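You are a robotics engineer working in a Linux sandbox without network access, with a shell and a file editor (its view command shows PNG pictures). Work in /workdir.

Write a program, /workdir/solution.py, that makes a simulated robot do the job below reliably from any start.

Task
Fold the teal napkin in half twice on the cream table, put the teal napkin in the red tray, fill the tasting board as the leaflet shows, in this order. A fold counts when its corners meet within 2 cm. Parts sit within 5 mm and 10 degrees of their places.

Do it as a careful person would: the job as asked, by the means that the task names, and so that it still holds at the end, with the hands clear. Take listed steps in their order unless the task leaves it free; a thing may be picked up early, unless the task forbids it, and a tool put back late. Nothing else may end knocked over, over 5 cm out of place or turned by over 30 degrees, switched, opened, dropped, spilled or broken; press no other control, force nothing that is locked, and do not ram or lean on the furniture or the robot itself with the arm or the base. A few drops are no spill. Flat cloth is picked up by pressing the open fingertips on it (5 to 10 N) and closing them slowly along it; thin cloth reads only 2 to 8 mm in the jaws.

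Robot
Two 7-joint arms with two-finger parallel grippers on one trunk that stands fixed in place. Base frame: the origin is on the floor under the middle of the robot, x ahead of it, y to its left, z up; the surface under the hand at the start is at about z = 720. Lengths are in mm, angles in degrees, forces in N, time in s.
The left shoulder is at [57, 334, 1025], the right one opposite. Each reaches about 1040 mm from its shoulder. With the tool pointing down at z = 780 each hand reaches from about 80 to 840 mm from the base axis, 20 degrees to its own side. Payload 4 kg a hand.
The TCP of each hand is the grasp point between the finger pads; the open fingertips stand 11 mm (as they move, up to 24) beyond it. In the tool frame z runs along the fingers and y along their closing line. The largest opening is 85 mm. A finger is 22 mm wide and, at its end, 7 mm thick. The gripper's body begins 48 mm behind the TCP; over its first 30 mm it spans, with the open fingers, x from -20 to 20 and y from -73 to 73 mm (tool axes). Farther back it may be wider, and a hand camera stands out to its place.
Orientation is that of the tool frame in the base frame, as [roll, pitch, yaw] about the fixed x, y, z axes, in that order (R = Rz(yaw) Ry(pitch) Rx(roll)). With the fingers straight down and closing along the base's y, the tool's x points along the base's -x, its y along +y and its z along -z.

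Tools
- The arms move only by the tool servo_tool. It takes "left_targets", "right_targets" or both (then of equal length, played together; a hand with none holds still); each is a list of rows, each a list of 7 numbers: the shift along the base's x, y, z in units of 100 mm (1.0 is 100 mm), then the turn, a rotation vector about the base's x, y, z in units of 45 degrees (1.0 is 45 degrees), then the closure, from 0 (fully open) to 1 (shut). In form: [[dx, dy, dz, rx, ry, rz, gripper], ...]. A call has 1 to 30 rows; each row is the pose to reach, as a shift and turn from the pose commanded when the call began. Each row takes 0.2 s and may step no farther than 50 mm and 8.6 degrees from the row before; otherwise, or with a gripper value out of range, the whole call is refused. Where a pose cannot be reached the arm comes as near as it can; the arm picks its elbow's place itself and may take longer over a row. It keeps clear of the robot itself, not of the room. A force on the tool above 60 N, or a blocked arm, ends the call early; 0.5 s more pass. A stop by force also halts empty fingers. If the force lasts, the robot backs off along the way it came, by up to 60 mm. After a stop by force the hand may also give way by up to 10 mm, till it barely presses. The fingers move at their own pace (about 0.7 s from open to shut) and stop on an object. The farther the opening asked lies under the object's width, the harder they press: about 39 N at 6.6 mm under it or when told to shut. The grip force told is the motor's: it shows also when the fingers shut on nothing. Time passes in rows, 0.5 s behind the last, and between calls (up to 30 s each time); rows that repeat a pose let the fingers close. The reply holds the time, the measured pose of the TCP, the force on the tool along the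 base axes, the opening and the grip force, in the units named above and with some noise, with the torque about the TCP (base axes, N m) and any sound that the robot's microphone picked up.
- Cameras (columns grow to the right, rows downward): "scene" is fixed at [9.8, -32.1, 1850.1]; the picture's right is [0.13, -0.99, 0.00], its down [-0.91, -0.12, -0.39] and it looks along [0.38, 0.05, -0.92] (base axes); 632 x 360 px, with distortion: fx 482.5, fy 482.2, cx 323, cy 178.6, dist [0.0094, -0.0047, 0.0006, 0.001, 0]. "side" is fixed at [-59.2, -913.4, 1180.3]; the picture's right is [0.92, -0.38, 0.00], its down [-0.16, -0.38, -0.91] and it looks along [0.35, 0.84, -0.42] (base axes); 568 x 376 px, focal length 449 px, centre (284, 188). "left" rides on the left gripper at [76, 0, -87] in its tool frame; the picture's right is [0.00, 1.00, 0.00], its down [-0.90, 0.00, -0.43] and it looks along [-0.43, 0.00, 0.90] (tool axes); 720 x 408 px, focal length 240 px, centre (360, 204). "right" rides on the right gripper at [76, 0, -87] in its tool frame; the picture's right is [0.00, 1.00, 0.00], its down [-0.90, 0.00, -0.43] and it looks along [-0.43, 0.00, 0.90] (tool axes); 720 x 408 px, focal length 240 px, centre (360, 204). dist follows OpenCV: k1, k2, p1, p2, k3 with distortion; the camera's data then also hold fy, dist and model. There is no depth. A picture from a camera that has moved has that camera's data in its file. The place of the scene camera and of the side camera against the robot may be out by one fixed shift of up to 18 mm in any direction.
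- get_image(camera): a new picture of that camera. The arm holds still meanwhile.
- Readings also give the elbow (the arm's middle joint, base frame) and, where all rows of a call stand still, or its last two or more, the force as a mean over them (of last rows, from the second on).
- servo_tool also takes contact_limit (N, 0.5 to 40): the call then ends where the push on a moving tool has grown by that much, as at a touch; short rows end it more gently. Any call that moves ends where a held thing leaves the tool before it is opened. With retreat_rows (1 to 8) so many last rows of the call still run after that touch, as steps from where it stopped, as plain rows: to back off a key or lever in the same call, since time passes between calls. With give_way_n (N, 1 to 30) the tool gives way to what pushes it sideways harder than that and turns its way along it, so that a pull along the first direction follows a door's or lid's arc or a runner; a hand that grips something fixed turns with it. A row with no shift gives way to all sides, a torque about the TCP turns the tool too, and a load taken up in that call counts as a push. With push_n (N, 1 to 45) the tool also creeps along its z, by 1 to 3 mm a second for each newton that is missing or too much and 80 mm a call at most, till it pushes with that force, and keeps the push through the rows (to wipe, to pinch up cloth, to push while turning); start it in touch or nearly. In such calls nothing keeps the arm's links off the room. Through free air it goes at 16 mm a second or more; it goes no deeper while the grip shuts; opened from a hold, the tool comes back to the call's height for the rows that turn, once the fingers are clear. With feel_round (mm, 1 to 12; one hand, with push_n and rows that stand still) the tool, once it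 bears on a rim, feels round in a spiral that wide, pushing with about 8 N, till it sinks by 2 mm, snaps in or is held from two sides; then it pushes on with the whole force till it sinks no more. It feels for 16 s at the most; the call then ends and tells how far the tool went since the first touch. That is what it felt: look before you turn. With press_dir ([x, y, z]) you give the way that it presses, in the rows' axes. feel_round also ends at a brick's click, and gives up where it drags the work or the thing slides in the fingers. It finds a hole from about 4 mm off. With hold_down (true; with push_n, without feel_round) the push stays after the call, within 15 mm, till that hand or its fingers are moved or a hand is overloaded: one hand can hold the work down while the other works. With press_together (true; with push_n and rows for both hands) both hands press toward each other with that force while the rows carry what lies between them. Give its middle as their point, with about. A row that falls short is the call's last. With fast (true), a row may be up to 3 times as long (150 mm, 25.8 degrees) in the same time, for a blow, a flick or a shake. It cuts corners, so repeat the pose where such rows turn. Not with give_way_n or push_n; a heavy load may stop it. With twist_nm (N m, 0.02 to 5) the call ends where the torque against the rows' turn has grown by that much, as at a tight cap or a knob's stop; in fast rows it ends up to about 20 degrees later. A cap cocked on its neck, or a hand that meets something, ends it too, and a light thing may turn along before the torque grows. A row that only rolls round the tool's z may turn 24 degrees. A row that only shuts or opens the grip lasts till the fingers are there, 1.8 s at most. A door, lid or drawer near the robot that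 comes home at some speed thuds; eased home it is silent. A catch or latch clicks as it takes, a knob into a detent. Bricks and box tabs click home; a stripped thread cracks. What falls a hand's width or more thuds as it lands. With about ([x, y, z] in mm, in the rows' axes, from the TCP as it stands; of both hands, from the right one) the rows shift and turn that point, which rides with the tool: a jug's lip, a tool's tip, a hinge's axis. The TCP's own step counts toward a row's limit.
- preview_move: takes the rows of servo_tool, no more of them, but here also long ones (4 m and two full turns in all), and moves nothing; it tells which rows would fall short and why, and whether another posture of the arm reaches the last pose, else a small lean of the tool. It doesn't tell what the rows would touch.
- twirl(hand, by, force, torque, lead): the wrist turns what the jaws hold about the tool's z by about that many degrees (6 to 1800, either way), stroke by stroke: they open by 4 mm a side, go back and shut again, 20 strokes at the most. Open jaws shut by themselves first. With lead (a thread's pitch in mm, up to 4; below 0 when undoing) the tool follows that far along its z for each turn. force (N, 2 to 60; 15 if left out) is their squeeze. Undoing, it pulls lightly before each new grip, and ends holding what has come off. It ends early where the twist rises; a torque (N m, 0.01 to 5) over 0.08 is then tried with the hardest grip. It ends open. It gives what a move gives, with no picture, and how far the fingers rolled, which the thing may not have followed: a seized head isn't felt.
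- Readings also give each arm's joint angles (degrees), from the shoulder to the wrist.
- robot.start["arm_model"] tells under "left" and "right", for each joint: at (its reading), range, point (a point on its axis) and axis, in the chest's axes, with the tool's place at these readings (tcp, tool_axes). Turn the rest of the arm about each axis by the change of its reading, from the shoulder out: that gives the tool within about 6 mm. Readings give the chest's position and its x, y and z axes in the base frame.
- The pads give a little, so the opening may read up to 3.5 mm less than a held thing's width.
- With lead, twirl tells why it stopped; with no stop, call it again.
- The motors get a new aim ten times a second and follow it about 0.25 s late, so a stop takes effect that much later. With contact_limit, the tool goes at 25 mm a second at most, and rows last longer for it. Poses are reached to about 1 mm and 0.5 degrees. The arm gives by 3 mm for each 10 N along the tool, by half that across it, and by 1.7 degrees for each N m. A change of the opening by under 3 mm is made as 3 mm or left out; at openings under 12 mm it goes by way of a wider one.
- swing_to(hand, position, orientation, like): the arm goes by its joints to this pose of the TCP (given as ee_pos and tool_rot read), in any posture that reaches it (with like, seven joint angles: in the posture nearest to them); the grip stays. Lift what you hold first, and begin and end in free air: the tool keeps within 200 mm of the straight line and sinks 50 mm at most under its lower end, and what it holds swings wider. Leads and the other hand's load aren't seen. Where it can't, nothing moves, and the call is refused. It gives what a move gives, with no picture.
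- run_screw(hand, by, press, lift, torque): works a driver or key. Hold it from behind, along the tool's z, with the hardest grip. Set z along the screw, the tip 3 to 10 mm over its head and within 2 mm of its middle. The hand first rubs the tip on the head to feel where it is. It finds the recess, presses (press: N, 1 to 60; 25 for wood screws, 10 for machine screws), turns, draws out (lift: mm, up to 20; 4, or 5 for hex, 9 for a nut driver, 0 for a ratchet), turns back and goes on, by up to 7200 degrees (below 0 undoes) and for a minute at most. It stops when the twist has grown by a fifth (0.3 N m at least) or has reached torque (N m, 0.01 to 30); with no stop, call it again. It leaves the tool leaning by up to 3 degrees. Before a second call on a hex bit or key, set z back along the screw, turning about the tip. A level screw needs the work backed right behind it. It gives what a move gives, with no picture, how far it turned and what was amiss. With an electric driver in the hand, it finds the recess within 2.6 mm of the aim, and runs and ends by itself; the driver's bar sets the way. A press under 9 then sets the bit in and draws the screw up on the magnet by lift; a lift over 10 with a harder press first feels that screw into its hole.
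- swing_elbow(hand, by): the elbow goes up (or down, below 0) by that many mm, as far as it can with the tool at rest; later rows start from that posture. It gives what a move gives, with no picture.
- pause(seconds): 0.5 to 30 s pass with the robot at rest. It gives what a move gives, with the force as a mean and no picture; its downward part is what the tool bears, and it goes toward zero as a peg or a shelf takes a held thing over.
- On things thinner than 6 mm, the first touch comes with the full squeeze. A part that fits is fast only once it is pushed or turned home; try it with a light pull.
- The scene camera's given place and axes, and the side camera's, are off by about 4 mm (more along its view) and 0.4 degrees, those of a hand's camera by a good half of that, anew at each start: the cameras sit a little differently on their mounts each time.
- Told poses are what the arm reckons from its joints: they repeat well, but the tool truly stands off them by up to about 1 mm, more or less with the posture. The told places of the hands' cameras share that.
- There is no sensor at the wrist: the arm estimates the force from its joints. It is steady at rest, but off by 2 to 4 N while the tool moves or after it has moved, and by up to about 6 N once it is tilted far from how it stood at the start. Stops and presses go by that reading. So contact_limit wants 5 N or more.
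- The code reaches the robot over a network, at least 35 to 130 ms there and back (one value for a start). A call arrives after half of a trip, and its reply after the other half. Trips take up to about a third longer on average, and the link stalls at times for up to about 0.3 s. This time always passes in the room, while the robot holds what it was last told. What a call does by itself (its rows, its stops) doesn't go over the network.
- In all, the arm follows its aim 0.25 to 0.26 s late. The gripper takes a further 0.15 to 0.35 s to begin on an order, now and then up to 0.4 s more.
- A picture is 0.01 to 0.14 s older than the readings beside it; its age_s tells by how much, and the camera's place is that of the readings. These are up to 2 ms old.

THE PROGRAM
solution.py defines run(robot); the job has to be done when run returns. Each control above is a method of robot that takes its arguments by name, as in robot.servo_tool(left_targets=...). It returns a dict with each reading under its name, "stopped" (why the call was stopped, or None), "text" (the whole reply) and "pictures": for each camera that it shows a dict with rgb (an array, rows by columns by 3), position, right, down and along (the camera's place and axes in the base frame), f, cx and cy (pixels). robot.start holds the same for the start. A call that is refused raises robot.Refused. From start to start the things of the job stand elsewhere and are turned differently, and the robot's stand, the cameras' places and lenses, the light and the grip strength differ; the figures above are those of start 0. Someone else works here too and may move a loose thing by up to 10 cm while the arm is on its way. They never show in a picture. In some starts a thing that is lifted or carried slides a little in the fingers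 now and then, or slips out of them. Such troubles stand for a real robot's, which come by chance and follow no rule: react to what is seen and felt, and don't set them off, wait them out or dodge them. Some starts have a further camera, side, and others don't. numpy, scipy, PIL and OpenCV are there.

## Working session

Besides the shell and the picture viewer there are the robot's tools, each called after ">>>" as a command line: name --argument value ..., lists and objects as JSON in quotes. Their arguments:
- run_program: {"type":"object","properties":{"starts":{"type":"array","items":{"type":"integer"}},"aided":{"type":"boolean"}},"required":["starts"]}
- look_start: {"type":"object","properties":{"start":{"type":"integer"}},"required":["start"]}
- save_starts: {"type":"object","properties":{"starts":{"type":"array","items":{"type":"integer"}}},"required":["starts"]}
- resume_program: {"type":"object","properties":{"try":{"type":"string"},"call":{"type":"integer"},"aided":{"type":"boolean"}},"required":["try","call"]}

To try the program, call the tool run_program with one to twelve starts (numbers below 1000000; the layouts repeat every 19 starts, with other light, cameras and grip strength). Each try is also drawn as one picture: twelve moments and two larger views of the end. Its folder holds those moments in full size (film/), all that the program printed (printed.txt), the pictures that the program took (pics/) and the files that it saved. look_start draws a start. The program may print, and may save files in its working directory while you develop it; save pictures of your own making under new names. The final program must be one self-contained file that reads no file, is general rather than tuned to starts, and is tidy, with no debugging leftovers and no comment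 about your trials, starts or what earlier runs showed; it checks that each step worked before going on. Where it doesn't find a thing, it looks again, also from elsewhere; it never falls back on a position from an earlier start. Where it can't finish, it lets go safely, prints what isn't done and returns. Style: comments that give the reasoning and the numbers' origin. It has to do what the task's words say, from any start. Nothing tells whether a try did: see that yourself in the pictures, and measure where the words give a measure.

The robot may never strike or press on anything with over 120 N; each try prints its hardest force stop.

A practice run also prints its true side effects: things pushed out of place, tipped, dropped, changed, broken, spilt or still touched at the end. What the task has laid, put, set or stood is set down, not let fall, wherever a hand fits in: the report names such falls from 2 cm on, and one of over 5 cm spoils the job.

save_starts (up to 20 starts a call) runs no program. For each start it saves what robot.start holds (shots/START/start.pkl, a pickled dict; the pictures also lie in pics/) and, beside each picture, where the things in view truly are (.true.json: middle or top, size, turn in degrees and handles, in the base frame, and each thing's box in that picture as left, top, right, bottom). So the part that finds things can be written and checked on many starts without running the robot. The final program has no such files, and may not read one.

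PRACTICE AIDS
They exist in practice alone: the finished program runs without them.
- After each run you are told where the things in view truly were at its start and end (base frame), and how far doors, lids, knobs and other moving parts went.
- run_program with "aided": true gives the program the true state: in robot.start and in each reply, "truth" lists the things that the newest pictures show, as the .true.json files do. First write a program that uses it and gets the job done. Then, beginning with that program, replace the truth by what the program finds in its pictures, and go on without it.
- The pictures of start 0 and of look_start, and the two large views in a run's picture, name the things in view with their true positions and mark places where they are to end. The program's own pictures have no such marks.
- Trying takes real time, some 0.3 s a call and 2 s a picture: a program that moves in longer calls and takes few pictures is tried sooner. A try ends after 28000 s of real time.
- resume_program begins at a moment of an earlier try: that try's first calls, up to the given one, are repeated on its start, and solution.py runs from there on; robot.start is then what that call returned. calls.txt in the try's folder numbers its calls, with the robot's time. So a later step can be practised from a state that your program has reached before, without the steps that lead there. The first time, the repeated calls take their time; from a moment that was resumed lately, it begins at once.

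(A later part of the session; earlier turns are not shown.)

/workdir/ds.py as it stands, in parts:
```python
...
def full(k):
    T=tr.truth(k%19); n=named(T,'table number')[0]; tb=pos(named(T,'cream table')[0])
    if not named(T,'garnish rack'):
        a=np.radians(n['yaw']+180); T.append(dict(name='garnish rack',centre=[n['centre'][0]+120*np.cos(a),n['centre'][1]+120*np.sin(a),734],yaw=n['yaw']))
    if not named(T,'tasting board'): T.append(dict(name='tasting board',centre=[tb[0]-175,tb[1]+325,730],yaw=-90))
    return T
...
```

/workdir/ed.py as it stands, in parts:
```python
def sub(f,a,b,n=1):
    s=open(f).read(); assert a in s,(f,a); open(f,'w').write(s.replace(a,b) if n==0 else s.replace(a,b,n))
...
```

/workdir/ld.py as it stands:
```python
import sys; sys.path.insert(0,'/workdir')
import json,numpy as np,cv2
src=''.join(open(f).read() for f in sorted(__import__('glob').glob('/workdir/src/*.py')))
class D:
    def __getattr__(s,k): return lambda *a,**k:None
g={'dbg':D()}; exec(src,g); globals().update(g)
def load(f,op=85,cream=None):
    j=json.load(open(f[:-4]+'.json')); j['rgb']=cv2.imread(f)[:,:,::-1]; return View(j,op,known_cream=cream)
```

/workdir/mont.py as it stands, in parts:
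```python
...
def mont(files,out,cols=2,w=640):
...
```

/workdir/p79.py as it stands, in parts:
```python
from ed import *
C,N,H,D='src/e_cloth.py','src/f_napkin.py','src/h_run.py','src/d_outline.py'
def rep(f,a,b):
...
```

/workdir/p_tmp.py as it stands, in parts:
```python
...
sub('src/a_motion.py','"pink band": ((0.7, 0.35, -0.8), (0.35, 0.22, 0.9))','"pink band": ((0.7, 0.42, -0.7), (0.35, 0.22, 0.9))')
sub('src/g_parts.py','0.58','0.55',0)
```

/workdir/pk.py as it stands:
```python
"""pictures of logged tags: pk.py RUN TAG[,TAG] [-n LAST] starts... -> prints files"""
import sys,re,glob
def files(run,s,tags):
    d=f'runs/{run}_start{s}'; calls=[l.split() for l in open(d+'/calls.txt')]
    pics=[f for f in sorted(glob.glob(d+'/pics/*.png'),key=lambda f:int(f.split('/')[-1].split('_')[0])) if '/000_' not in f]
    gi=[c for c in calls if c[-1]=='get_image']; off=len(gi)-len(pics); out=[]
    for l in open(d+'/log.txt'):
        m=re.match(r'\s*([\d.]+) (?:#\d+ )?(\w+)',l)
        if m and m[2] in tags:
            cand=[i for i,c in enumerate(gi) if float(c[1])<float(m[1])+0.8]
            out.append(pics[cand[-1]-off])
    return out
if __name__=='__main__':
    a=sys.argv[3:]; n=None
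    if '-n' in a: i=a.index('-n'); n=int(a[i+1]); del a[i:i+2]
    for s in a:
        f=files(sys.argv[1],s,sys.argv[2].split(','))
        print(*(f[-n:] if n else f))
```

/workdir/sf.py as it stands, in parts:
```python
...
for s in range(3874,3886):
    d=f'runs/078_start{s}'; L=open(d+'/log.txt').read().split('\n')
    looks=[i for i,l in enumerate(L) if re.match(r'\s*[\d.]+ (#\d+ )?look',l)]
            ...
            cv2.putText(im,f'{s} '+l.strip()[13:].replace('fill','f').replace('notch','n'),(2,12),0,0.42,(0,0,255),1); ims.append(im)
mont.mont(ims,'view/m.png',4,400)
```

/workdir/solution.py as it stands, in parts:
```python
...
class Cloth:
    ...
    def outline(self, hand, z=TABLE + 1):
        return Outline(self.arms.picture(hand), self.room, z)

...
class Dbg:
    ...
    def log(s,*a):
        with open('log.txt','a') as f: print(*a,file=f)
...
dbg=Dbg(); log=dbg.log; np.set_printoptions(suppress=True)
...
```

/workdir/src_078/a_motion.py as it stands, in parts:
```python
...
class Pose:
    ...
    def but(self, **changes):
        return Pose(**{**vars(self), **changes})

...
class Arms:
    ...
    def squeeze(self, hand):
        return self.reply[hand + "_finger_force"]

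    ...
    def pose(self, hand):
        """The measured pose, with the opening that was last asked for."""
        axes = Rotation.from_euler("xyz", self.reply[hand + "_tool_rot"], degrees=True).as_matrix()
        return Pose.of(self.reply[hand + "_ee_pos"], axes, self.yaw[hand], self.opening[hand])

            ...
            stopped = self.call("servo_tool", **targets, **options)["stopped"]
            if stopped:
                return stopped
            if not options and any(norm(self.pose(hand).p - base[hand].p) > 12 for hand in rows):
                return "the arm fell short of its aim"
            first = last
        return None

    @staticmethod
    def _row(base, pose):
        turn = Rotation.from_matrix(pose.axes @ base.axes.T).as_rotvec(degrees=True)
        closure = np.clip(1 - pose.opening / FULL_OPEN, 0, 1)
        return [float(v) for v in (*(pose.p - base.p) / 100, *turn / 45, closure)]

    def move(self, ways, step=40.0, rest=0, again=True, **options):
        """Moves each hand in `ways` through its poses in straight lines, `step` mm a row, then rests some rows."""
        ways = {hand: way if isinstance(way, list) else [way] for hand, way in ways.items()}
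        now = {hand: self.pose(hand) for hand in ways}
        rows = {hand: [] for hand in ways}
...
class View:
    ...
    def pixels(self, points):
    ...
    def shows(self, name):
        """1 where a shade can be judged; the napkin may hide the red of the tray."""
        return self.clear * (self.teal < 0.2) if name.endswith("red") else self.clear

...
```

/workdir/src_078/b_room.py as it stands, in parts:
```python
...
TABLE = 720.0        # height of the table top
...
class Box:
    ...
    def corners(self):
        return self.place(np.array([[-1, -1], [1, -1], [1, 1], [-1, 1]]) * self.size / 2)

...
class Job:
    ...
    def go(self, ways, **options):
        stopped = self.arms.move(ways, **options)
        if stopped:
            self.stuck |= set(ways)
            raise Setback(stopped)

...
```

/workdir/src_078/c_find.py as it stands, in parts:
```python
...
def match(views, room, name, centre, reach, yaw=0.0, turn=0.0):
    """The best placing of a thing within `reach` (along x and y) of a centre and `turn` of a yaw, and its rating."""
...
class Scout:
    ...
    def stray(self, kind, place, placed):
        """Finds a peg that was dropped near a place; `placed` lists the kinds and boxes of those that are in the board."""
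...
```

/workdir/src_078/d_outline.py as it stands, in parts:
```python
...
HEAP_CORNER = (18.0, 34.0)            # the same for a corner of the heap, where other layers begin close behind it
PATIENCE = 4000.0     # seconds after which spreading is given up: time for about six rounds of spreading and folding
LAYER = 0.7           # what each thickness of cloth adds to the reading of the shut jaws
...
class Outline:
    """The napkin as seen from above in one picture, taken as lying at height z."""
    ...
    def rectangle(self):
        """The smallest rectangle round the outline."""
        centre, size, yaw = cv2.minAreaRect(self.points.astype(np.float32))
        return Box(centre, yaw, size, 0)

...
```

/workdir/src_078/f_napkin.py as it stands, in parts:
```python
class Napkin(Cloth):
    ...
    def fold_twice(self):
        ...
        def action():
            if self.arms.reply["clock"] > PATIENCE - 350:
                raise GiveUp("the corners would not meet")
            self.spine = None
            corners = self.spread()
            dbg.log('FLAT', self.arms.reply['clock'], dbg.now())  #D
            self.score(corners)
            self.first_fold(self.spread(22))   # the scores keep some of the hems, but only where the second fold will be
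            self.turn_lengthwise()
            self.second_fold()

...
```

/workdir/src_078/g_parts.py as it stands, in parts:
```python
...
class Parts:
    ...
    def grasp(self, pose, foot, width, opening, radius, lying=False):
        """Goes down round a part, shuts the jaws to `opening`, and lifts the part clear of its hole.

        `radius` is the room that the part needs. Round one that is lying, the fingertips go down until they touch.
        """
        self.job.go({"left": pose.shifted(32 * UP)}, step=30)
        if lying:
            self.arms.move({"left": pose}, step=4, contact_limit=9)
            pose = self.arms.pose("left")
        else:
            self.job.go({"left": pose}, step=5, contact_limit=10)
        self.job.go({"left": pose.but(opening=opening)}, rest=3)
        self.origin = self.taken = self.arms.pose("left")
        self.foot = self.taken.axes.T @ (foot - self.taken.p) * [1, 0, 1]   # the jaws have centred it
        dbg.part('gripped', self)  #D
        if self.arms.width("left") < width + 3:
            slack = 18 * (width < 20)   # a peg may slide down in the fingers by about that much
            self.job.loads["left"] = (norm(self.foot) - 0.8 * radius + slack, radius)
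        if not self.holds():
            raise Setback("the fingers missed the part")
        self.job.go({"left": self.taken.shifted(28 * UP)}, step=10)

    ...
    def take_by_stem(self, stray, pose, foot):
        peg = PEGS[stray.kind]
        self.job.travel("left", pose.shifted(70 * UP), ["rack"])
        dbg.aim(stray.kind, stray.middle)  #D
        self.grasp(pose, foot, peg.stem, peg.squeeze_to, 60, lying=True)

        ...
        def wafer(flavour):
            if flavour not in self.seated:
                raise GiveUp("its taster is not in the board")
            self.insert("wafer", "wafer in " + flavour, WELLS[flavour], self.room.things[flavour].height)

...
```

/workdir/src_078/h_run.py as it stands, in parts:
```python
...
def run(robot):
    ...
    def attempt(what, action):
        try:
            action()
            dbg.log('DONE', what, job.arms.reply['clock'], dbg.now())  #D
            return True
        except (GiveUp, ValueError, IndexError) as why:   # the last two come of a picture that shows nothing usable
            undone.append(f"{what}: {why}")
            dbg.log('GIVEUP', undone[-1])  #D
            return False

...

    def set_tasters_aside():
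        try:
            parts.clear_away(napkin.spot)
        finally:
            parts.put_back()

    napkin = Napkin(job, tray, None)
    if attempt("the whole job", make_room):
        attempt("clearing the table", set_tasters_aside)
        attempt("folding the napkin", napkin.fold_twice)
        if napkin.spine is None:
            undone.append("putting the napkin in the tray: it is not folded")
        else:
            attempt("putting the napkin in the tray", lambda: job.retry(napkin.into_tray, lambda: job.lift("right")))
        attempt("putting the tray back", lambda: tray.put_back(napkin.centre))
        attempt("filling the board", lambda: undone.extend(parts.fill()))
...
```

```bash
cd /workdir; cat src/f_tray.py; sed -n 24,353p src/c_find.py; sed -n 300,408p src/a_motion.py
```

```text
class Tray:
    """Slides the tray out of the napkin's way and back again, with the right hand."""

    def __init__(self, job, scout):
        self.job, self.arms, self.room, self.scout = job, job.arms, job.room, scout
        self.moved, self.turned = np.zeros(2), 0.0   # by the robot; what someone else does to it is not undone
        self.touched = False   # whether a hand or the napkin may have moved it since it was last seen

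    def look(self):
        self.job.park("left")
        old = self.room.things["tray"]
        if not self.scout.spot("tray", [self.job.view("right", old.centre, 370, -90)], old.centre, 25, 8):
            self.scout.search("tray")
        new = self.room.things["tray"]
        if self.touched:
            self.moved, self.turned = self.moved + new.centre - old.centre, self.turned + new.yaw - old.yaw
        self.touched = False
        return new

    def slide(self, by, turn, napkin):
        """Shuts the fingers on the middle of a wall that is handy and far from the napkin, and draws the tray along."""
        tray, options = self.room.things["tray"], []
        for k in range(4):
            out = heading(tray.yaw + 90 * k)
            place = tray.centre + 112 * out
            yaw = self.arms.allowed_yaw("right", place, bearing(out) + 90, 180, self.arms.middle_yaw("right", place) + 40)
            pose = self.job.fingertips_at("right", at(place, TABLE + 8), yaw, 30.0)
            end = pose.turned(turn).shifted(at(by + 112 * (heading(bearing(out) + turn) - out), 0))
            cost = 3 * norm(pose.lean) + max(190 - norm(place - napkin), 0) + 0.05 * norm(place - self.arms.SHOULDER["right"][:2])
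            options.append((cost + 100 * (not self.arms.reaches("right", end)), pose, end))
        pose, end = min(options, key=lambda option: option[0])[1:]
        self.job.travel("right", pose.shifted(30 * UP))
        self.touched = True
        self.job.go({"right": pose}, step=6, contact_limit=10)
        self.job.go({"right": pose.but(opening=0.0)}, rest=3)
        self.arms.move({"right": end.but(opening=0.0)}, step=25)
        now = self.arms.pose("right").but(opening=30.0)
        self.arms.move({"right": now}, rest=2)
        tray.centre, tray.yaw, self.moved, self.turned = tray.centre + by, tray.yaw + turn, self.moved + by, self.turned + turn
        self.job.go({"right": now.shifted(70 * UP)})

    def bring(self, need, napkin):
        """Slides the tray until the shift and the turn that `need` gives are small; tells whether it had to."""
        for attempt in range(4):
            self.look()
            by, turn = need()
            if norm(by) < 20 + 5 * attempt and abs(turn) < 12:
                return attempt > 0
            try:
                self.slide(by, turn, napkin)
            except Setback as why:
                dbg.log('SETBACK', why)  #D
                self.job.lift("right")
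        raise GiveUp("the tray would not slide to its place")

    def put_back(self, napkin):
        self.bring(lambda: (-self.moved, -self.turned), napkin)

    def clear_away(self, area, napkin):
        """Takes a short shift that keeps the tray on the table, in easy reach, and 110 mm or at least 45 mm from an area."""
        def need():
            tray, shifts = self.room.things["tray"], lattice(np.arange(-250, 151, 10), np.arange(-450, 1, 10), [0])[:, :2]
            rim = tray.place(frames((230, 230), [0], 0, 9)[:, :2] * 1.02)
            rims, far = rim + shifts[:, None], np.maximum(tray.centre[0] + shifts[:, 0] - 570, 0)
            overhang = np.maximum(self.room.table.distance(rims).max(1) - max(self.room.table.distance(rim).max(), -20), 0)
            gap = area.distance(rims).min(1)
            near = 4 * np.maximum(45 - gap, 0) + np.maximum(110 - gap, 0)
            return shifts[np.argmin(np.linalg.norm(shifts, axis=1) + 2 * (near + far) + 30 * overhang)], 0.0

        return self.bring(need, napkin)

    def keep_clear(self, area, outline):
        """Clears the tray away again if the picture of the napkin shows red in the area; tells whether it did."""
        places = area.place(lattice(*(np.arange(-half - 25, half + 26, 10) for half in area.size / 2), [0])[:, :2])
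        red = outline.view.sample(np.column_stack([places, np.full(len(places), TABLE + 12)])[None], outline.view.shade("red"))
        slid = red.sum() > 8 and self.clear_away(area, outline.centre)
        self.touched |= self.room.things["tray"].distance(outline.points).min() < 0
        return slid


def rings(centres, radii, z, count=8):
    return np.array([at(np.add(centre, r * heading(360 * i / count + 20 * r)), z)
                     for centre in centres for r in radii for i in range(count)])


def frames(size, offsets, z, count=4):
    """Points along a rectangle's edges, moved outwards by each of the offsets."""
    (a, b), along = np.divide(size, 2), np.linspace(-0.8, 0.8, count)
    return np.concatenate([points for d in offsets
                           for points in (lattice((-a - d, a + d), b * along, [z]), lattice(a * along, (-b - d, b + d), [z]))])


def peg_box(kind, place, yaw, foot):
    return Box(place, yaw, (PEGS[kind].thickness, PEGS[kind].width), foot + PEGS[kind].length)


def peg_points(kind, place, foot):
    """Points on a peg that stands at `place` with its foot at that height."""
    across, heights = {"number": ((-11, 11), (62, 72, 85)), "spoon": ((-5, 0, 5), (66, 75, 84)),
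                       "wafer": ((-2, 2), (42, 50, 58, 66))}[kind]
    return lattice([place[0]], np.add(place[1], across), np.add(foot, heights))


def model(name, slots=()):
    size, slot_marks = SHAPES[name][0], rings([(0, y) for y in SLOTS], [1.5], RACK_TOP, 3)
    if name == "table":
        def near(insets):
            return lattice(np.subtract(insets, size[0] / 2), np.linspace(-600, 600, 21), [0])
        return [("edge", near((-1, 1))), ("not edge", near((5, 10, 25))), ("vanilla", near((3, 10, 25))),
                ("edge", frames(size, (-6, 0, 6), 0, 16)), ("not edge", frames(size, (-20,), 0, 12))]
    if name == "board":
        return [("wood", frames(size, (-1.5, -4, -12), BOARD_TOP)), ("not wood", frames(size, (2, 7, 16), BOARD_TOP))]
    if name == "tray":
        return [("red", frames((228, 228), (-1.5, -4, -12, -40), 20, 8)), ("not red", frames((228, 228), (1.5, 4, 12), 20, 8))]
    if name == "leaflet":
        def face(ys):
            return np.array([(193 * (t - 0.5), y, 265 * t) for t in np.linspace(0.02, 0.5, 10) for y in ys])
        return [("edge", face((-212, -208))), ("white", face((-204, -200))), ("not edge", face((-202,))),
                ("edge", lattice((-98, -95), np.linspace(-200, 200, 20), [0]))]
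    if name == "rack" and not slots:
        # From close by its block is the better mark; the ends count by themselves, since the holes repeat.
        def ends(distances):
            return lattice((-19, -12, 12, 19), np.outer((-1, 1), distances).ravel(), [RACK_TOP])
        return [("white", frames(size, (-1.5, -4, -8), RACK_TOP, 6)), ("edge", lattice((-25, 25), range(-130, 131, 20), [RACK_TOP])),
                ("edge", ends([137.5])), ("not white", ends([139.5, 143, 148])), ("not white", slot_marks)]
    if name == "rack":
        pegs = [(kind, np.concatenate([peg_points(kind, (0, y), RACK_FLOOR) for y in slots if slots[y] == kind]))
                for kind in sorted(set(slots.values()))]
        rim = np.arange(-130, 131, 20)
        return pegs + [("white", lattice((-22, -14, 14, 22), rim, [RACK_TOP])), ("not white", lattice((-40,), rim, [0])), ("not white", slot_marks)]
    return [("dark", rings([(0, 0)], (1.5, 3.5), TASTER_TOP, 4)), (name, rings([(0, 0)], (10, 14), TASTER_TOP - 5)),
            ("edge", rings([(0, 0)], (24,), 33, 16)), ("not edge", rings([(0, 0)], (12,), TASTER_TOP - 5))]


def rate(views, groups, centres, yaw):
    """How well a model fits the views at each centre (x, y and maybe a height): the geometric mean of its groups' fits."""
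    if len(centres) > 20000:   # OpenCV samples fewer than 2^15 rows at a time
        return np.concatenate([rate(views, groups, part, yaw) for part in np.array_split(centres, 2)])
    rating = np.ones(len(centres))
    for shade, points in groups:
        turned = np.column_stack([Box((0, 0), yaw, (0, 0), 0).place(points[:, :2]), TABLE + points[:, 2]])
        places = np.column_stack([centres, np.zeros(len(centres))])[:, None, :3] + turned
        fit, seen = sum(view.sample(places, np.dstack([view.shade(shade), view.shows(shade)])).sum(1) for view in views).T
        rating *= fit / np.maximum(seen, 0.4 * len(points)) + 0.01   # a group that is mostly hidden proves little
    return rating ** (1 / len(groups))


def match(views, room, name, centre, reach, yaw=0.0, turn=0.0):
    """The best placing of a thing within `reach` (along x and y) of a centre and `turn` of a yaw, and its rating."""
    groups, (size, height, radius) = model(name, room.slots if np.max(reach) > 20 else {}), SHAPES[name]
    step, reach = (12.0 if name in ("board", "tray") else 4.0), np.ones(2) * reach
    swing = np.degrees(step / max(norm(size) / 2, 1))
    while True:
        xs, ys = (step * np.arange(-n, n + 1) for n in np.ceil(reach / step))
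        centres, allowed = at(centre, 0) + lattice(xs, ys, [0]), 1
        if name in FLAVOURS:   # the leaflet has pictures of tasters, and the rack has dark spots
            places = centres[:, :2]
            allowed = np.min([room.things["leaflet"].distance(places), room.things["rack"].distance(places), -room.table.distance(places)], axis=0) > 12
            centres[:, 2] = room.floor(places)
        yaws = yaw + swing * np.arange(-np.ceil(turn / swing), np.ceil(turn / swing) + 1)
        ratings = np.array([rate(views, groups, centres, angle) for angle in yaws]) * allowed
        i, j = np.unravel_index(np.argmax(ratings), ratings.shape)
        centre, yaw = centres[j], yaws[i]
        if step < 0.6:
            return Box(centre, yaw, size, centre[2] + height, radius), float(ratings[i, j])
        reach, turn, step, swing = np.full(2, 1.3 * step), 1.3 * swing * (turn > 0), step / 3, swing / 3


def tipped_taster(views, name, place, reach):
    """A taster in any position, found by a narrowing random search: the middle of its rim, its axis, and their rating."""
    # Rings on its surface: height over the rim, radius, and the angle by which they face towards its top.
    band = {"vanilla": "yellow band", "strawberry": "pink band", "chocolate": "chocolate"}[name]
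    groups = [("cup", [(-32, 20, -6), (-21, 21, -6), (0, 24.3, 0), (1.5, 23.5, 70)]), (band, [(-15, 21.5, -6), (-7, 22.3, -15)]),
              (name, [(8, 20, 15), (16, 16, 35), (22, 10, 60)]), ("dark", [(24, 2.5, 70)])]
    rng, around = np.random.default_rng(0), np.array([heading(angle) for angle in range(0, 360, 30)])

    def ratings(middles, axes):
        first = np.cross(axes, [0.6, 0.8, 0])
        first /= np.linalg.norm(first, axis=1, keepdims=True)
        out, along = (around @ np.stack([first, np.cross(axes, first)], 1))[:, None], axes[:, None, None]
        rating = np.ones(len(axes))
        for shade, profile in groups:
            height, radius, slope = np.array(profile, float).T[:, :, None, None]
            points = (middles[:, None, None] + height * along + radius * out).reshape(len(axes), -1, 3)
            normals = (np.cos(np.radians(slope)) * out + np.sin(np.radians(slope)) * along).reshape(points.shape)
            fit, seen = 0.0, 0.0
            for view in views:
                sight = view.position - middles
                facing = np.clip(4 * np.einsum("ijk,ik->ij", normals, sight / np.linalg.norm(sight, axis=1, keepdims=True)), 0, 1)
                fit, seen = fit + (facing * view.sample(points, view.shade(shade))).sum(1), seen + facing.sum(1)
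            rating *= fit / (seen + 1.5) + (0.6 if shade == "dark" else 0.01)   # the hole in its top may be out of sight
        return rating ** (1 / len(groups))

    middles = at(place, TABLE + 42) + rng.uniform(-1, 1, (30000, 3)) * [reach, reach, 22]
    axes = rng.normal(size=middles.shape)
    for spread in (7, 6, 5, 4, 3, 2, 1.5, 1, 0):
        axes = np.column_stack([axes[:, :2], np.abs(axes[:, 2])]) / np.linalg.norm(axes, axis=1, keepdims=True)
        rating = ratings(middles, axes) * (np.abs(middles[:, 2] - TABLE - 42) < 22)
        best = np.argsort(-rating)[:int(10 * spread ** 2) + 1].repeat(40)
        middles, axes = (values[best] + rng.normal(size=(len(best), 3)) * spread * scale for values, scale in ((middles, 1), (axes, 0.04)))
    return middles[0], axes[0], rating.max()


class Stray:
    """A dropped peg, in any position: a model of balls is fitted to the patches of its colour in several views."""

    def __init__(self, views, kind, alike, warm, place, reach):
        """`alike` are the boxes of things that have its colour too, `warm` those that come near to yellow."""
        self.kind, self.views, self.found = kind, views, False
        self.gaps, self.doubts = zip(*(self.outside(view, alike, warm) for view in views))
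        across = np.arange(-reach, reach, 4.0)
        grid = np.stack(np.meshgrid(place[0] + across, place[1] + across, TABLE + np.arange(2, 110, 4.0), indexing="ij"), -1)
        # A place may be part of the peg if two views show its colour there, and at most one shows something else.
        shown, denied = np.sum(self.misses(grid, self.gaps) < 1, axis=0), np.sum(self.misses(grid, self.doubts) > 4, axis=0)
        weights = (shown >= 2) * (denied <= 1) * 0.15 ** denied * shown ** 2
        labels = ndimage.label(ndimage.binary_dilation(weights > 0))[0]
        sizes, fits = np.bincount(labels.ravel(), weights.ravel()), []
        for label in np.argsort(-sizes)[:min(3, np.sum(sizes > 40))]:
            cloud, weight = grid[labels == label], weights[labels == label]
            middle, way = np.average(cloud, axis=0, weights=weight), np.linalg.eigh(np.cov(cloud[:, :2].T, aweights=weight))[1][:, 1]
            patches = [self.patch(view, gap, cloud[weight > 0.3 * weight.max()]) for view, gap in zip(views, self.gaps)]
            starts = [Rotation.from_euler("yz", [tilt, bearing(way) + half], degrees=True) for tilt in (90, 60) for half in (0, 180)]
            starts += [Rotation.from_euler("z", yaw, degrees=True) for yaw in (0, 60, 120)]
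            fits += [self.fit(middle, start, patches) for start in starts]
        fits = [fit for fit in fits if norm(fit[1] - at(place, TABLE)) < 1.5 * reach and fit[1][2] < TABLE + 130]
        if fits:
            self.misfit, self.middle, turn = min(fits, key=lambda fit: fit[0])
            _, self.across, self.axis = turn.as_matrix().T   # along the head's width, and from the foot to the head
            self.found = self.misfit < 2.4

    def outside(self, view, alike, warm):
        """How many pixels each pixel lies outside the peg's colour (below 0: inside); then the same, with what may
        hide the peg counted as nearly of its colour."""
        def distance(mask):
< truncated lines 237-279 >
...""How far the balls stick out of the colour or into the table, and how far the patches lie off the balls."""
            centre, turn = placed(change)
            points = centre + turn.apply(balls)
            uncovered = [np.min(np.linalg.norm(pixels[:, None] - view.pixels(points), axis=-1) * view.pixel_size(points) - radii, axis=1)
                         for view, pixels in zip(self.views, patches)]
            return np.maximum(np.concatenate([*(self.misses(points, self.doubts) + radii), TABLE + radii - points[:, 2], *uncovered]), 0)

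        change = np.zeros(6)
        for scale in (10, 2):   # at last what misses by much counts as something else
            change = optimize.least_squares(errors, change, loss="cauchy", f_scale=scale, max_nfev=25).x
        # It must not hide where nothing is known, so the two views that show it best are also judged by its colour alone.
        centre, turn = placed(change)
        shown = np.sort(np.clip(self.misses(centre + turn.apply(balls), self.gaps) + radii, 0, 6).mean(1))[:2].mean()
        return np.minimum(errors(change), 8).mean() + 0.3 * shown, centre, turn

    def point(self, length):
        """The place on its axis that is so far from its foot."""
        return self.middle + (length - PEGS[self.kind].length / 2) * self.axis


class Scout:
    """Finds things with the hands' cameras and keeps the room up to date."""

    SURE = {"table": 0.5, "leaflet": 0.4, "board": 0.7, "tray": 0.7, "rack": 0.73, **dict.fromkeys(FLAVOURS, 0.5)}
    TURN = {"board": 20, "rack": 20, "tray": 45}

    def __init__(self, job):
        self.job, self.arms, self.room = job, job.arms, job.room

    def spot(self, name, views, centre, reach, turn=None):
        """Notes where a thing is if the views show it within reach of a centre; tells whether they do."""
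        room = self.room
        box, rating = match(views, room, name, centre, reach, room.things[name].yaw if name in room.things else 0.0,
                            self.TURN.get(name, 0) if turn is None else turn)
        dbg.found(name, box, rating)  #D
        if rating > self.SURE[name]:
            room.things[name] = box
        return rating > self.SURE[name]

    def search(self, name, centre=None):
        """Looks for a thing round the place where it should be: from two sides, then from higher up and farther."""
        hand = "right" if name == "tray" else "left"
        centre = self.room.things[name].centre if centre is None else centre
        self.job.park(OTHER[hand])
        for height, yaw, aside, reach in ((340, 180, 50, 130), (450, 90, 120, 250), (450, 180, 140, 380)):
            yaw = yaw if hand == "left" else -yaw
            # The picture is wide but not tall, so the two views lie one behind the other.
            views = [self.job.view(hand, centre + side * aside * heading(yaw), height, yaw) for side in (1, -1)]
            if self.spot(name, views, centre, reach):
                return
        raise GiveUp(f"the {name} is not to be seen")

    def confirm(self, name, view):
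        """Finds a thing more exactly in a close view, which also shows whether someone has moved it."""
        box = self.room.things[name]
        if not self.spot(name, [view], box.centre, 8, min(self.TURN.get(name, 0), 2)):
            raise Setback(f"the {name} was not where it had been")
        return self.room.things[name]

    def views_round(self, place, height):
        """Three views of a place from different sides, which together tell heights."""
        return [self.job.view("left", place + height * np.array(aside), height, 180) for aside in ((0.15, 0.45), (0.15, -0.45), (-0.12, 0))]

    def stray(self, kind, place, placed):
        """Finds a peg that was dropped near a place; `placed` lists the kinds and boxes of those that are in the board."""
        room, height = self.room, 290
        alike = [box.grown(6) for other, box in room.rack_pegs() + placed if (other == "spoon") == (kind == "spoon")]
        alike += [room.things["tray"]] + room.leaflet_steps() + [room.things["vanilla"].grown(-3)] * (kind != "spoon")
        warm = [room.things[name].grown(4) for name in ("board",) + FLAVOURS]
        for attempt in range(5):
            stray = Stray(self.views_round(place, height), kind, alike, warm, place, 0.55 * height)
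            dbg.stray(stray, height)  #D
            if not stray.found:
                height = 440 + 30 * attempt
            elif height < 300 and norm(stray.middle[:2] - place) < 70:
                return stray
            else:
                place, height = room.table.nearest(stray.middle), 290
        raise GiveUp(f"the dropped {kind} is not to be seen")

    def survey(self):
        """Finds everything; gives the middle of the napkin. The first views are from above the tallest things."""
        arms, room, views = self.arms, self.room, {hand: [] for hand in HANDS}
        self.job.straighten("left")
        for left, right in ((330, -400), (130, -230)):
            self.job.go({"left": Pose([400, left, 1050], 90), "right": Pose([450, right, 1050], -90)}, step=45)
            for hand in HANDS:
                views[hand].append(arms.picture(hand))
        everywhere = views["left"] + views["right"]
        room.table, rating = match(everywhere, room, "table", (580, -75), 180)
        dbg.found("table", room.table, rating)  #D
        if rating < self.SURE["table"]:
            raise GiveUp("the table is not to be seen")
        for name, hand, local, reach in (("leaflet", "left", (190, 380), (50, 120)), ("board", "left", (-100, 300), (170, 250)),
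                                         ("rack", "left", (40, 300), (130, 200)), ("tray", "right", (0, -300), (200, 250))):
            if not self.spot(name, views[hand], room.table.place(local), reach):
                self.search(name, room.table.place(local))
        self.job.retry(lambda: self.calibrate("right", "tray", 400), lambda: self.search("tray"))
        self.job.retry(lambda: self.calibrate("left", "board", 215), lambda: self.search("board"))
        behind = room.things["board"].place((140, -20))
        close = [self.job.view("left", behind + [0, y], 400, 180) for y in (120, -120)]
        for name in FLAVOURS:
            if not self.spot(name, close, behind, (230, 380)):
                self.search(name, behind)
        return max((Outline(view, room) for view in everywhere + close), key=lambda outline: outline.area * (1 + outline.whole))

    def holes(self, view):
        """For each of the board's small holes that a view shows: its place on the board, and where it is seen."""
        board = self.room.things["board"]
        seen = [(local, view.hole(at(board.place(local), TABLE + BOARD_TOP), PEGS[kind].bore)) for local, kind in HOLES.items()]
        return [(local, place) for local, place in seen if place is not None]

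    def calibrate(self, hand, name, height):
        """Finds how far a camera sits off its told place: that error turns with the hand, while a thing stays put."""
        yaws = (25, 205) if hand == "left" else (-90, -270)
        seen = []
        for yaw in yaws:
            view = self.job.view(hand, self.room.things[name].centre, height, yaw)
            box = self.confirm(name, view)
            marks = self.holes(view) if name == "board" else [((0, 0), at(box.centre, TABLE + box.height))]
            seen += [(view, local, place) for local, place in marks]
        # The unknowns are the thing's shift and turn, and the camera's shift; a slight pull to 0 settles what is not seen.
        rows, errors = [0.05 * np.eye(6)], [np.zeros(6)]
        for view, local, place in seen:
            ray, arm = place - view.position, box.place(local) - box.centre
            moves = view.axes[:, :2] - np.outer(view.axes[:, 2], ray[:2] / ray[2])
            rows.append(np.column_stack([np.eye(2), perp(arm) / 100, -moves.T]))
            errors.append(place[:2] - box.place(local))
        fit = np.linalg.lstsq(np.concatenate(rows), np.concatenate(errors), rcond=None)[0]
        box.centre, box.yaw = box.centre + fit[:2], box.yaw + np.degrees(fit[2] / 100)
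        self.arms.lens[hand] += fit[3:]
        dbg.log('lens', hand, fit[3:].round(1), len(seen), np.abs(np.concatenate(rows) @ fit - np.concatenate(errors))[6:].max().round(1)); dbg.found(name, box, 9)  #D
        return cv2.remap(self.rgb if image is None else image, where[..., 0], where[..., 1], cv2.INTER_LINEAR)

    @cached_property
    def clear(self):
        """1 where the picture shows the room, 0 where a hand camera sees its own fingers."""
        rows, columns = np.indices(self.rgb.shape[:2])
        # The fingertips are 120 mm from the lens, so 2 px to the mm; their links slope away down the picture.
        aside = np.abs(columns - self.matrix[0, 2]) - self.opening
        tips = 222 + 15 * (self.opening / FULL_OPEN) ** 3
        fingers = (aside > -10) & (rows > tips + 0.5 * np.maximum(aside - 45, 0))
        return (~fingers & (rows < 365)).astype(np.float32)

    @cached_property
    def logs(self):
        """Log of red, green and blue: differences of these do not change with the brightness."""
        return np.log(cv2.GaussianBlur(self.rgb.astype(np.float32), (0, 0), 0.7) + 8)

    @cached_property
    def cream(self):
        """The `logs` of the table: the median over the pixels on it that come near to the colour expected of it."""
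        # Once that colour is known, what is redder (the board) or bluer (the rack, the leaflet) can be left out.
        expected, redder, bluer = ([5.25, 5.2, 5.07], 0.3, 0.3) if self.known_cream is None else (self.known_cream, 0.2, 0.04)
        logs = self.logs[::6, ::6]
        places = self.on_plane(6.0 * np.moveaxis(np.indices(logs.shape[:2])[::-1], 0, -1), TABLE)
        red, green, blue = np.moveaxis(logs - expected, -1, 0)
        near = (np.abs(red - green) < redder) & (blue - green > -0.42) & (blue - green < bluer) & (logs[..., 1] > np.log(70))
        near &= (self.clear[::6, ::6] > 0) & (np.abs(places[..., 0] - 540) < 270) & (np.abs(places[..., 1]) < 550)
        return np.float32(np.median(logs[near], axis=0) if near.sum() > 30 else expected)

    @cached_property
    def tint(self):
        """`logs` less those of the table, which takes out the light's and the camera's colour cast."""
        return self.logs - self.cream

    @cached_property
    def teal(self):
        """About 0.85 on teal things and 0.25 in their sheen; 0.1 on grey ones, 0 on the table."""
        return self.tint @ np.array([-1, 0.5, 0.5], np.float32)

    @cached_property
    def yellow(self):
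        """0.35 on a wafer and more on the number; at most 0.18 on the board's wood, 0 on the table."""
        return (self.tint @ np.array([-0.5, 1.5, -1], np.float32)) * (self.teal < 0.1)

    def shade(self, name):
        """How well, from 0 to 1, each pixel fits a colour, an "edge" or a small "dark" spot, or does "not"."""
        if name not in self.shades:
            green = self.tint[..., 1]
            if name.startswith("not "):
                fit = 1 - self.shade(name[4:])
            elif name == "dark":
                disc = cv2.getStructuringElement(cv2.MORPH_ELLIPSE, (25, 25))
                fit = cv2.morphologyEx(green, cv2.MORPH_BLACKHAT, disc) / 0.5 - 0.2
            elif name == "edge":
                smooth = cv2.GaussianBlur(self.tint, (0, 0), 1.0)
                fit = cv2.morphologyEx(smooth, cv2.MORPH_GRADIENT, np.ones((3, 3))).max(-1) / 0.09 - 0.35
            else:
                middle, spread = np.float32(COLOURS[name])
                colour = np.stack([self.tint[..., 0] - green, self.tint[..., 2] - green, green], -1)
                fit = 2 - np.sum(((colour - middle) / spread) ** 2, axis=-1)
            self.shades[name] = np.clip(fit, 0, 1) * self.shows(name)
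        return self.shades[name]

    def shows(self, name):
        """1 where a shade can be judged; the napkin may hide the red of the tray."""
        return self.clear * (self.teal < 0.2) if name.endswith("red") else self.clear

    def hole(self, mouth, radius, within=6.0):
        """Where the dark hole lies that is expected at the place `mouth`; None if there is none."""
        steps = np.arange(-within - radius - 3, within + radius + 3.1, 0.2)
        patch = mouth + np.stack(np.meshgrid(steps, steps, [0.0], indexing="ij"), -1)[:, :, 0]
        light, clear = self.sample(patch, self.logs[..., 0]), self.sample(patch, self.clear)
        reach = round((radius + 2.5) / 0.2)
        distance = 0.2 * np.hypot(*np.mgrid[-reach:reach + 1, -reach:reach + 1])
        inside, around = distance < radius, (distance >= radius) & (distance < radius + 2.5)
        # One side of a hole's wall is lit. Cutting off the deepest black keeps the other side from pulling the fit over.
        light = np.maximum(light, np.percentile(light, 60) - 0.6)
        contrast = cv2.matchTemplate(light, np.float32(around / around.sum() - inside / inside.sum()), cv2.TM_CCORR)
        contrast[cv2.matchTemplate(clear, np.float32(inside / inside.sum()), cv2.TM_CCORR) < 0.99] = 0
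        best = np.unravel_index(np.argmax(contrast), contrast.shape)
        found = patch[best[0] + reach, best[1] + reach]
        dbg.contrast = contrast.max()  #D
        return found if contrast.max() > 0.15 and norm(found - mouth) < within else None

    def peg_end(self, foot, radius):
        """Where a held peg ends that is expected to end at the place `foot`, before bare table; None if nowhere."""
        # Cast on the level of its end, the peg is a band that runs away from the camera.
        towards, steps = unit((self.position - foot)[:2]), np.arange(-18, 18, 0.2)
        patch = foot[:2] + steps[:, None, None] * towards + steps[None, :, None] * perp(towards)
        tint = self.sample(np.dstack([patch, np.full(patch.shape[:2], foot[2])]), self.tint)
        hue = tint[..., ::2] - tint[..., 1:2]
        band = (np.linalg.norm(hue - np.median(hue, axis=(0, 1)), axis=-1) > 0.15) & (np.abs(steps) < 9)
        last = np.argmax(0.2 * band.sum(1) < 2.6)
        if last < 10:
            return None
        end = band[max(last - 35, 0):last].sum(0)
        dbg.band = 0.2 * end.sum() / 35  #D
        return at(foot[:2] + (steps[last] - radius) * towards + (end @ steps) / end.sum() * perp(towards), foot[2])

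    def covered_by(self, box, slanted=False):
        """The pixels that a box takes up; a slanted one is a wedge that rises along its first axis."""
        foot = box.corners()
        points = [at(p, TABLE) for p in foot] + [at(p, TABLE + box.height) for p in (foot[1:3] if slanted else foot)]
        points = np.array([a + t * (b - a) for a in points for b in points for t in np.linspace(0, 0.5, 6)])
        points = points[(points - self.position) @ self.axes[2] > 20]
        mask = np.zeros(self.rgb.shape[:2], np.uint8)
        if len(points) > 2:
            cv2.fillConvexPoly(mask, cv2.convexHull(self.pixels(points).astype(np.int32)), 1)
        return mask > 0
```

```bash
cd /workdir; for d in runs/078*; do echo $d $(stat -c %y $d/solution.py | cut -c12-19) $(stat -c %y $d/log.txt | cut -c12-19) $(stat -c %y $d/film.png | cut -c12-19) $(tail -1 $d/calls.txt); done; nproc; for r in 069 070 072 075 076; do echo $r $(ls -d runs/${r}_* | wc -l) $(for d in runs/${r}_*; do echo $(grep -h "DONE clearing the table\|FLAT" $d/log.txt | head -2 | awk '{print $(NF-1),$NF}'); done | head -2); done
```

```text
runs/078_start3874 15:26:12 16:08:26 00:00:00 423 1048.4 s servo_tool
runs/078_start3875 15:26:10 16:12:36 00:00:00 441 1083.3 s servo_tool
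runs/078_start3876 15:26:53 15:52:49 00:00:00 379 794.9 s servo_tool
runs/078_start3877 15:26:57 16:03:18 00:00:00 610 1184.4 s servo_tool
runs/078_start3878 15:26:10 16:07:40 00:00:00 428 1052.6 s servo_tool
runs/078_start3879 15:26:54 16:04:09 00:00:00 421 1028.6 s servo_tool
runs/078_start3880 15:26:13 16:02:24 00:00:00 453 979.2 s servo_tool
runs/078_start3881 15:26:48 16:01:19 00:00:00 490 1000.3 s servo_tool
runs/078_start3882 15:26:12 15:56:21 00:00:00 432 860.8 s servo_tool
runs/078_start3883 15:26:11 16:05:12 00:00:00 498 1034.3 s servo_tool
runs/078_start3884 15:26:48 16:01:03 00:00:00 501 1029.6 s servo_tool
runs/078_start3885 15:26:48 15:55:39 00:00:00 427 869.7 s servo_tool
2
069 12 97.6 28:42 233.5 36:58 118.0 29:16
070 12
072 2
075 1
076 1grep: runs/070_start1950/log.txt: No such file or directory
grep: runs/070_start1951/log.txt: No such file or directory
grep: runs/070_start1952/log.txt: No such file or directory
```

```bash
cd /workdir; python3 - <<'E'
from ed import *
f='src/g_parts.py'
sub(f,'''        self.job.go({"left": pose.but(opening=opening)}, rest=3)
        self.origin''','''        for further in (0, 0.9, 1.8):   # a wafer stays dented where it has been held before
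            self.job.go({"left": pose.but(opening=max(opening - further, 0))}, rest=3)
            if self.arms.squeeze("left") > 2.2:
                break
        self.origin''')
sub(f,'''        self.grasp(pose, foot, peg.stem, peg.squeeze_to, 60, lying=True)''','''        # The pads' ends press harder than their middles for the same opening, and 20 N may crack a wafer.
        self.grasp(pose, foot, peg.stem, peg.squeeze_to + (stray.kind == "wafer"), 60, lying=True)''')
f='src/b_room.py'
sub(f,'''    @staticmethod
    def retry(action, recover, times=3):
''','''    def report(self, news):
        print(f"{self.arms.reply['clock']:.0f} s: {news}")

    def retry(self, action, recover, times=3):
''')
sub(f,'''                dbg.log('SETBACK', why)  #D
                reason = str(why)
''','''                dbg.log('SETBACK', why)  #D
                reason = str(why)
                self.report(reason)
''')
sub('src/f_tray.py','''                dbg.log('SETBACK', why)  #D
''','''                dbg.log('SETBACK', why)  #D
                self.job.report(why)
''')
sub('src/f_napkin.py','''                dbg.log('SETBACK', why)  #D
''','''                dbg.log('SETBACK', why)  #D
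                self.job.report(why)
''')
sub('src/d_outline.py','PATIENCE = 4000.0     # seconds after which spreading is given up: time for about six rounds of spreading and folding','PATIENCE = 2000.0     # seconds after which spreading is given up; a round of spreading and folding takes 500 to 800')
f='src/h_run.py'
sub(f,'''            dbg.log('DONE', what''','''            job.report("finished " + what)
            dbg.log('DONE', what''')
sub(f,'attempt("the whole job", make_room)','attempt("finding the things and making room for the job", make_room)')
sub('src/c_find.py','"""Finds everything; gives the middle of the napkin.','"""Finds everything; gives the napkin\'s outline.')
s=open('src/a_motion.py').read()
doc='''"""Folds the teal napkin twice, lays it in the red tray, and fills the tasting board as the leaflet shows.

The hands' cameras find everything anew at each start. The crumpled napkin is spread by trailing it from its corners.
Each fold is made by pinching the fold's line with both hands and drawing the hanging halves over the table's edge;
its outline is then measured, and a fold that is out of line is undone and made again. The leaflet's steps are: the
table number, three tasters, a wafer in each taster, and a spoon beside each.

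Lengths are in mm, angles in degrees and forces in N, in the robot's base frame.
"""
'''
open('src/a_motion.py','w').write(doc+s)
E
cat > final.sh <<'E'
#!/bin/bash
cd /workdir; cat src/*.py | grep -v '#D$' > solution.py; python3 -m py_compile solution.py; grep -n "dbg\|#D\|open(" solution.py; wc -l solution.py; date
E
chmod +x final.sh
./build.sh common e20; timeout 200 python3 m3.py 3801 3806 2>&1 | tail -22
./final.sh
cat > unused.py <<'E'
import ast,re,builtins
s=open('/workdir/solution.py').read(); t=ast.parse(s)
for n in ast.walk(t):
    if isinstance(n,(ast.FunctionDef,ast.ClassDef)) and not n.name.startswith('__') and len(re.findall(r'\b'+n.name+r'\b',s))<2: print('unused def',n.name)
    if isinstance(n,ast.FunctionDef):
        st={x.id for x in ast.walk(n) if isinstance(x,ast.Name) and isinstance(x.ctx,ast.Store)}|{a.arg for a in n.args.args}
        ld={x.id for x in ast.walk(n) if isinstance(x,ast.Name) and isinstance(x.ctx,ast.Load)}
        if st-ld-{'_','self'}: print(n.name,st-ld-{'_','self'})
for n in t.body:
    if isinstance(n,ast.Assign):
        for x in ast.walk(n.targets[0]):
            if isinstance(x,ast.Name) and len(re.findall(r'\b'+x.id+r'\b',s))<2: print('unused const',x.id)
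st={x.attr for x in ast.walk(t) if isinstance(x,ast.Attribute) and isinstance(x.ctx,ast.Store)}
ld={x.attr for x in ast.walk(t) if isinstance(x,ast.Attribute) and isinstance(x.ctx,ast.Load)}
print('attrs',st-ld)
allst={x.id for x in ast.walk(t) if isinstance(x,ast.Name) and isinstance(x.ctx,ast.Store)}|{a.arg for a in ast.walk(t) if isinstance(a,ast.arg)}|{n.name for n in ast.walk(t) if isinstance(n,(ast.FunctionDef,ast.ClassDef,ast.ExceptHandler))}|{a.asname or a.name for n in ast.walk(t) if isinstance(n,(ast.Import,ast.ImportFrom)) for a in n.names}
print('undefined',{x.id for x in ast.walk(t) if isinstance(x,ast.Name)}-allst-set(dir(builtins)))
print('longest',max(map(len,s.split('\n'))))
E
python3 unused.py; grep -n -i "trial\|start [0-9]\|earlier run\|debug\|TODO" solution.py
```

```text
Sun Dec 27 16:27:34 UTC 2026
575 s: finished putting the tray back
    ROOM left -2 grasp<grasp<take_peg<insert
779 s: finished filling the board
782 s: finished clearing the left hand
782 s: finished clearing the right hand
The job is done.
   edge 350 tray [ 736. -493.] -39 cleared [ 566. -593.]
   ['spot [ 525. -175.]']
start 3806
49 s: finished finding the things and making room for the job
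92 s: finished clearing the table
491 s: finished folding the napkin
    REACH right 733 withdraw<lay_over<into_tray<retry<<lambda>
532 s: finished putting the napkin in the tray
545 s: finished putting the tray back
    ROOM left -2 grasp<grasp<take_peg<insert
749 s: finished filling the board
751 s: finished clearing the left hand
751 s: finished clearing the right hand
The job is done.
   edge 250 tray [ 622. -353.] -4 cleared [ 572. -413.]
   ['spot [450. -20.]']
2499 solution.py
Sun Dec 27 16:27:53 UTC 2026
attrs set()
undefined set()
longest 162
```

```bash
cd /workdir; cat > fans.py <<'E'
from ld import *
import pk,mont,re
ims=[]
class R: things={}
for s,t0,t1 in ((3874,530,760),(3875,490,790),(3878,620,730),(3879,700,790)):
    d=f'runs/078_start{s}'; L=[l for l in open(d+'/log.txt') if re.match(r'\s*[\d.]+ (#\d+ )?(look|fan)',l)]
    fs=pk.files('078',s,['look','fan'])
    for l,f in zip(L,fs):
        t=float(l.split()[0])
        if not t0<t<t1: continue
        v=load(f); o=Outline(v,R,TABLE+3); c=o.rectangle().centre
        xs=np.linspace(220,-220,260); G=np.stack(np.meshgrid(c[0]+xs,c[1]+xs,indexing='ij'),-1).reshape(-1,2)
        uv=np.asarray(v.pixels(np.c_[G,np.full(len(G),TABLE+3)]),np.float32).reshape(260,260,2)
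        im=cv2.remap(cv2.imread(f),uv[...,0],uv[...,1],cv2.INTER_CUBIC); im=np.clip(im*1.3,0,255).astype(np.uint8)
        cv2.putText(im,f'{s} '+l.strip(),(2,12),0,0.42,(0,0,255),1); ims.append(im)
mont.mont(ims,'view/m.png',6,260)
E
python3 fans.py
```

```text
(no output)
```

View /workdir/view/m.png

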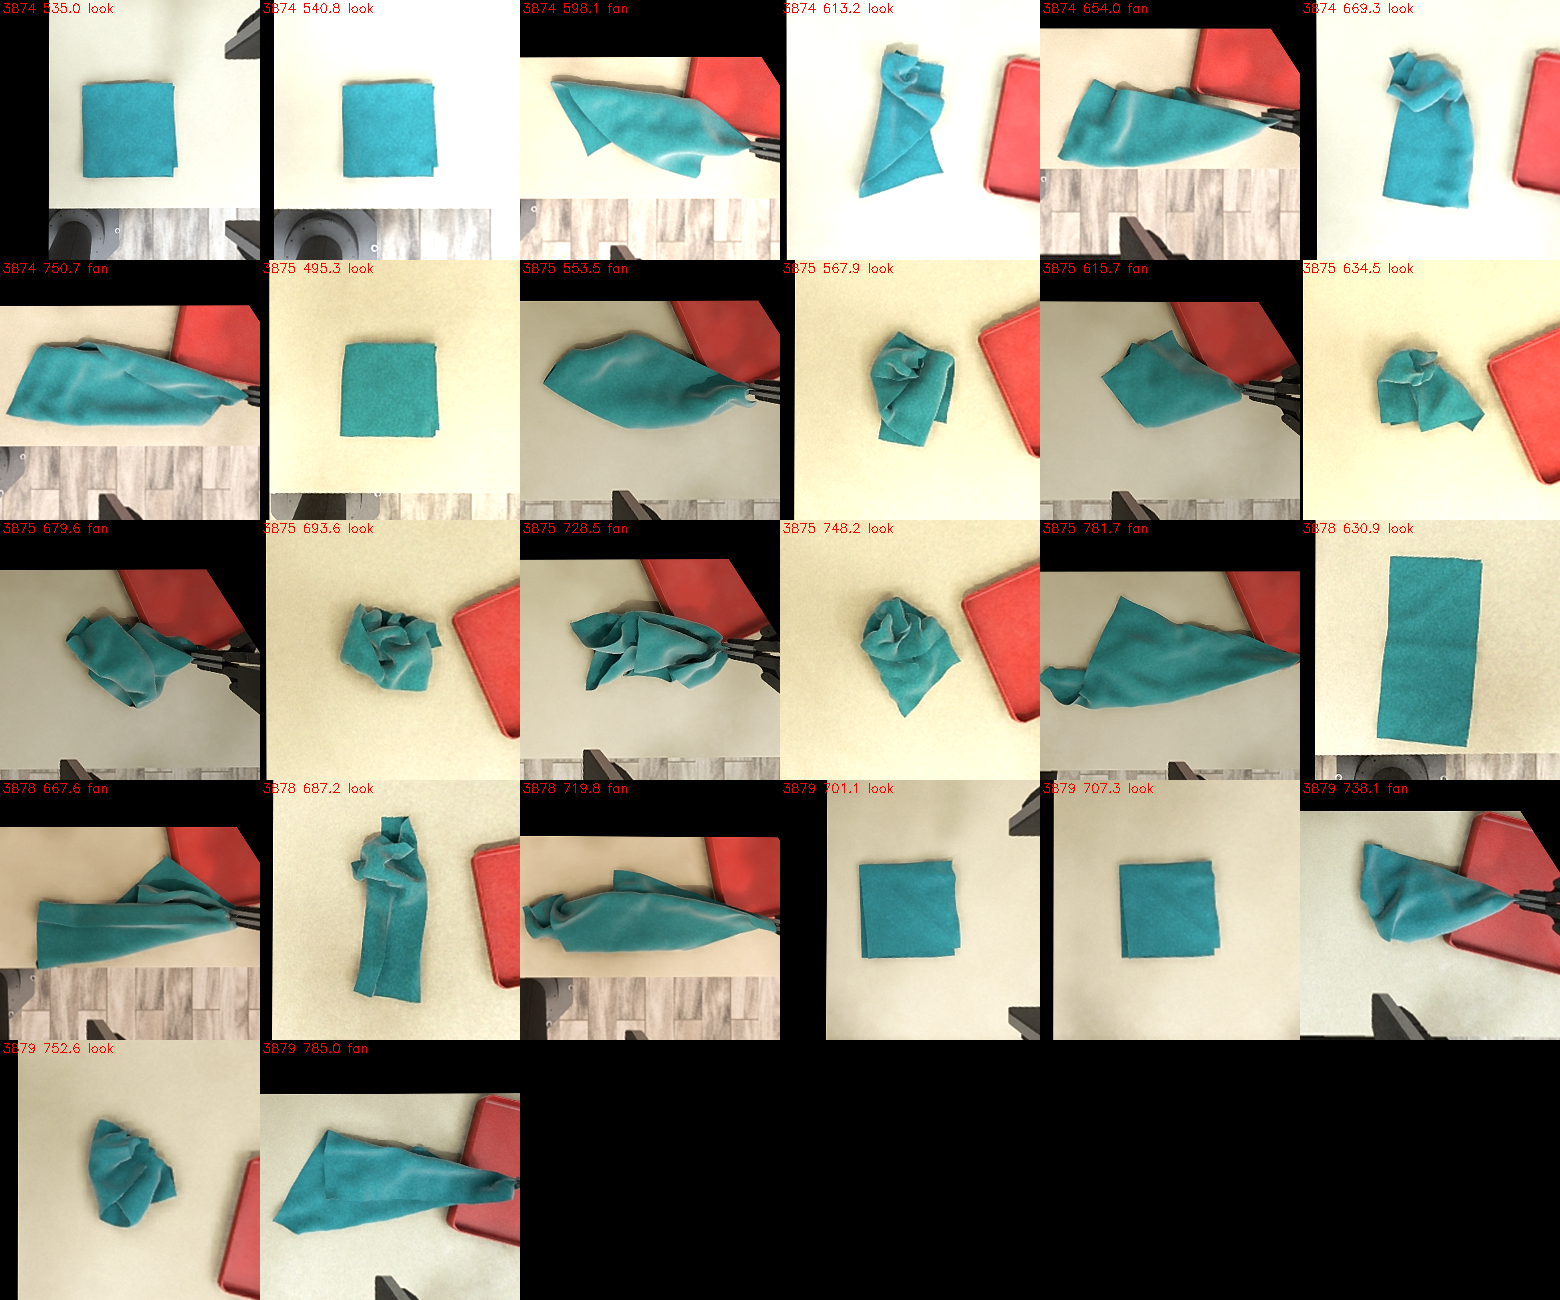

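```bash
cd /workdir; python3 - <<'E'
from ed import *
sub('src/d_outline.py','PATIENCE = 2000.0     # seconds after which spreading is given up; a round of spreading and folding takes 500 to 800','PATIENCE = 2250.0     # seconds after which spreading is given up\nUNDOING = 700.0       # seconds that it may take to get a folded napkin flat again')
sub('src/f_napkin.py','PATIENCE - 350','PATIENCE - UNDOING')
sub('src/g_parts.py',"# The pads' ends press harder than their middles for the same opening, and 20 N may crack a wafer.","# The jaws may overshoot, and some 20 N can crack a wafer, so its stem gets a millimetre more room.")
E
./final.sh; python3 unused.py; rm -rf src_080; cp -r src src_080; cp solution.py solution_080.py
```

```text
2500 solution.py
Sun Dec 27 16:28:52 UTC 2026
attrs set()
undefined set()
longest 162
```

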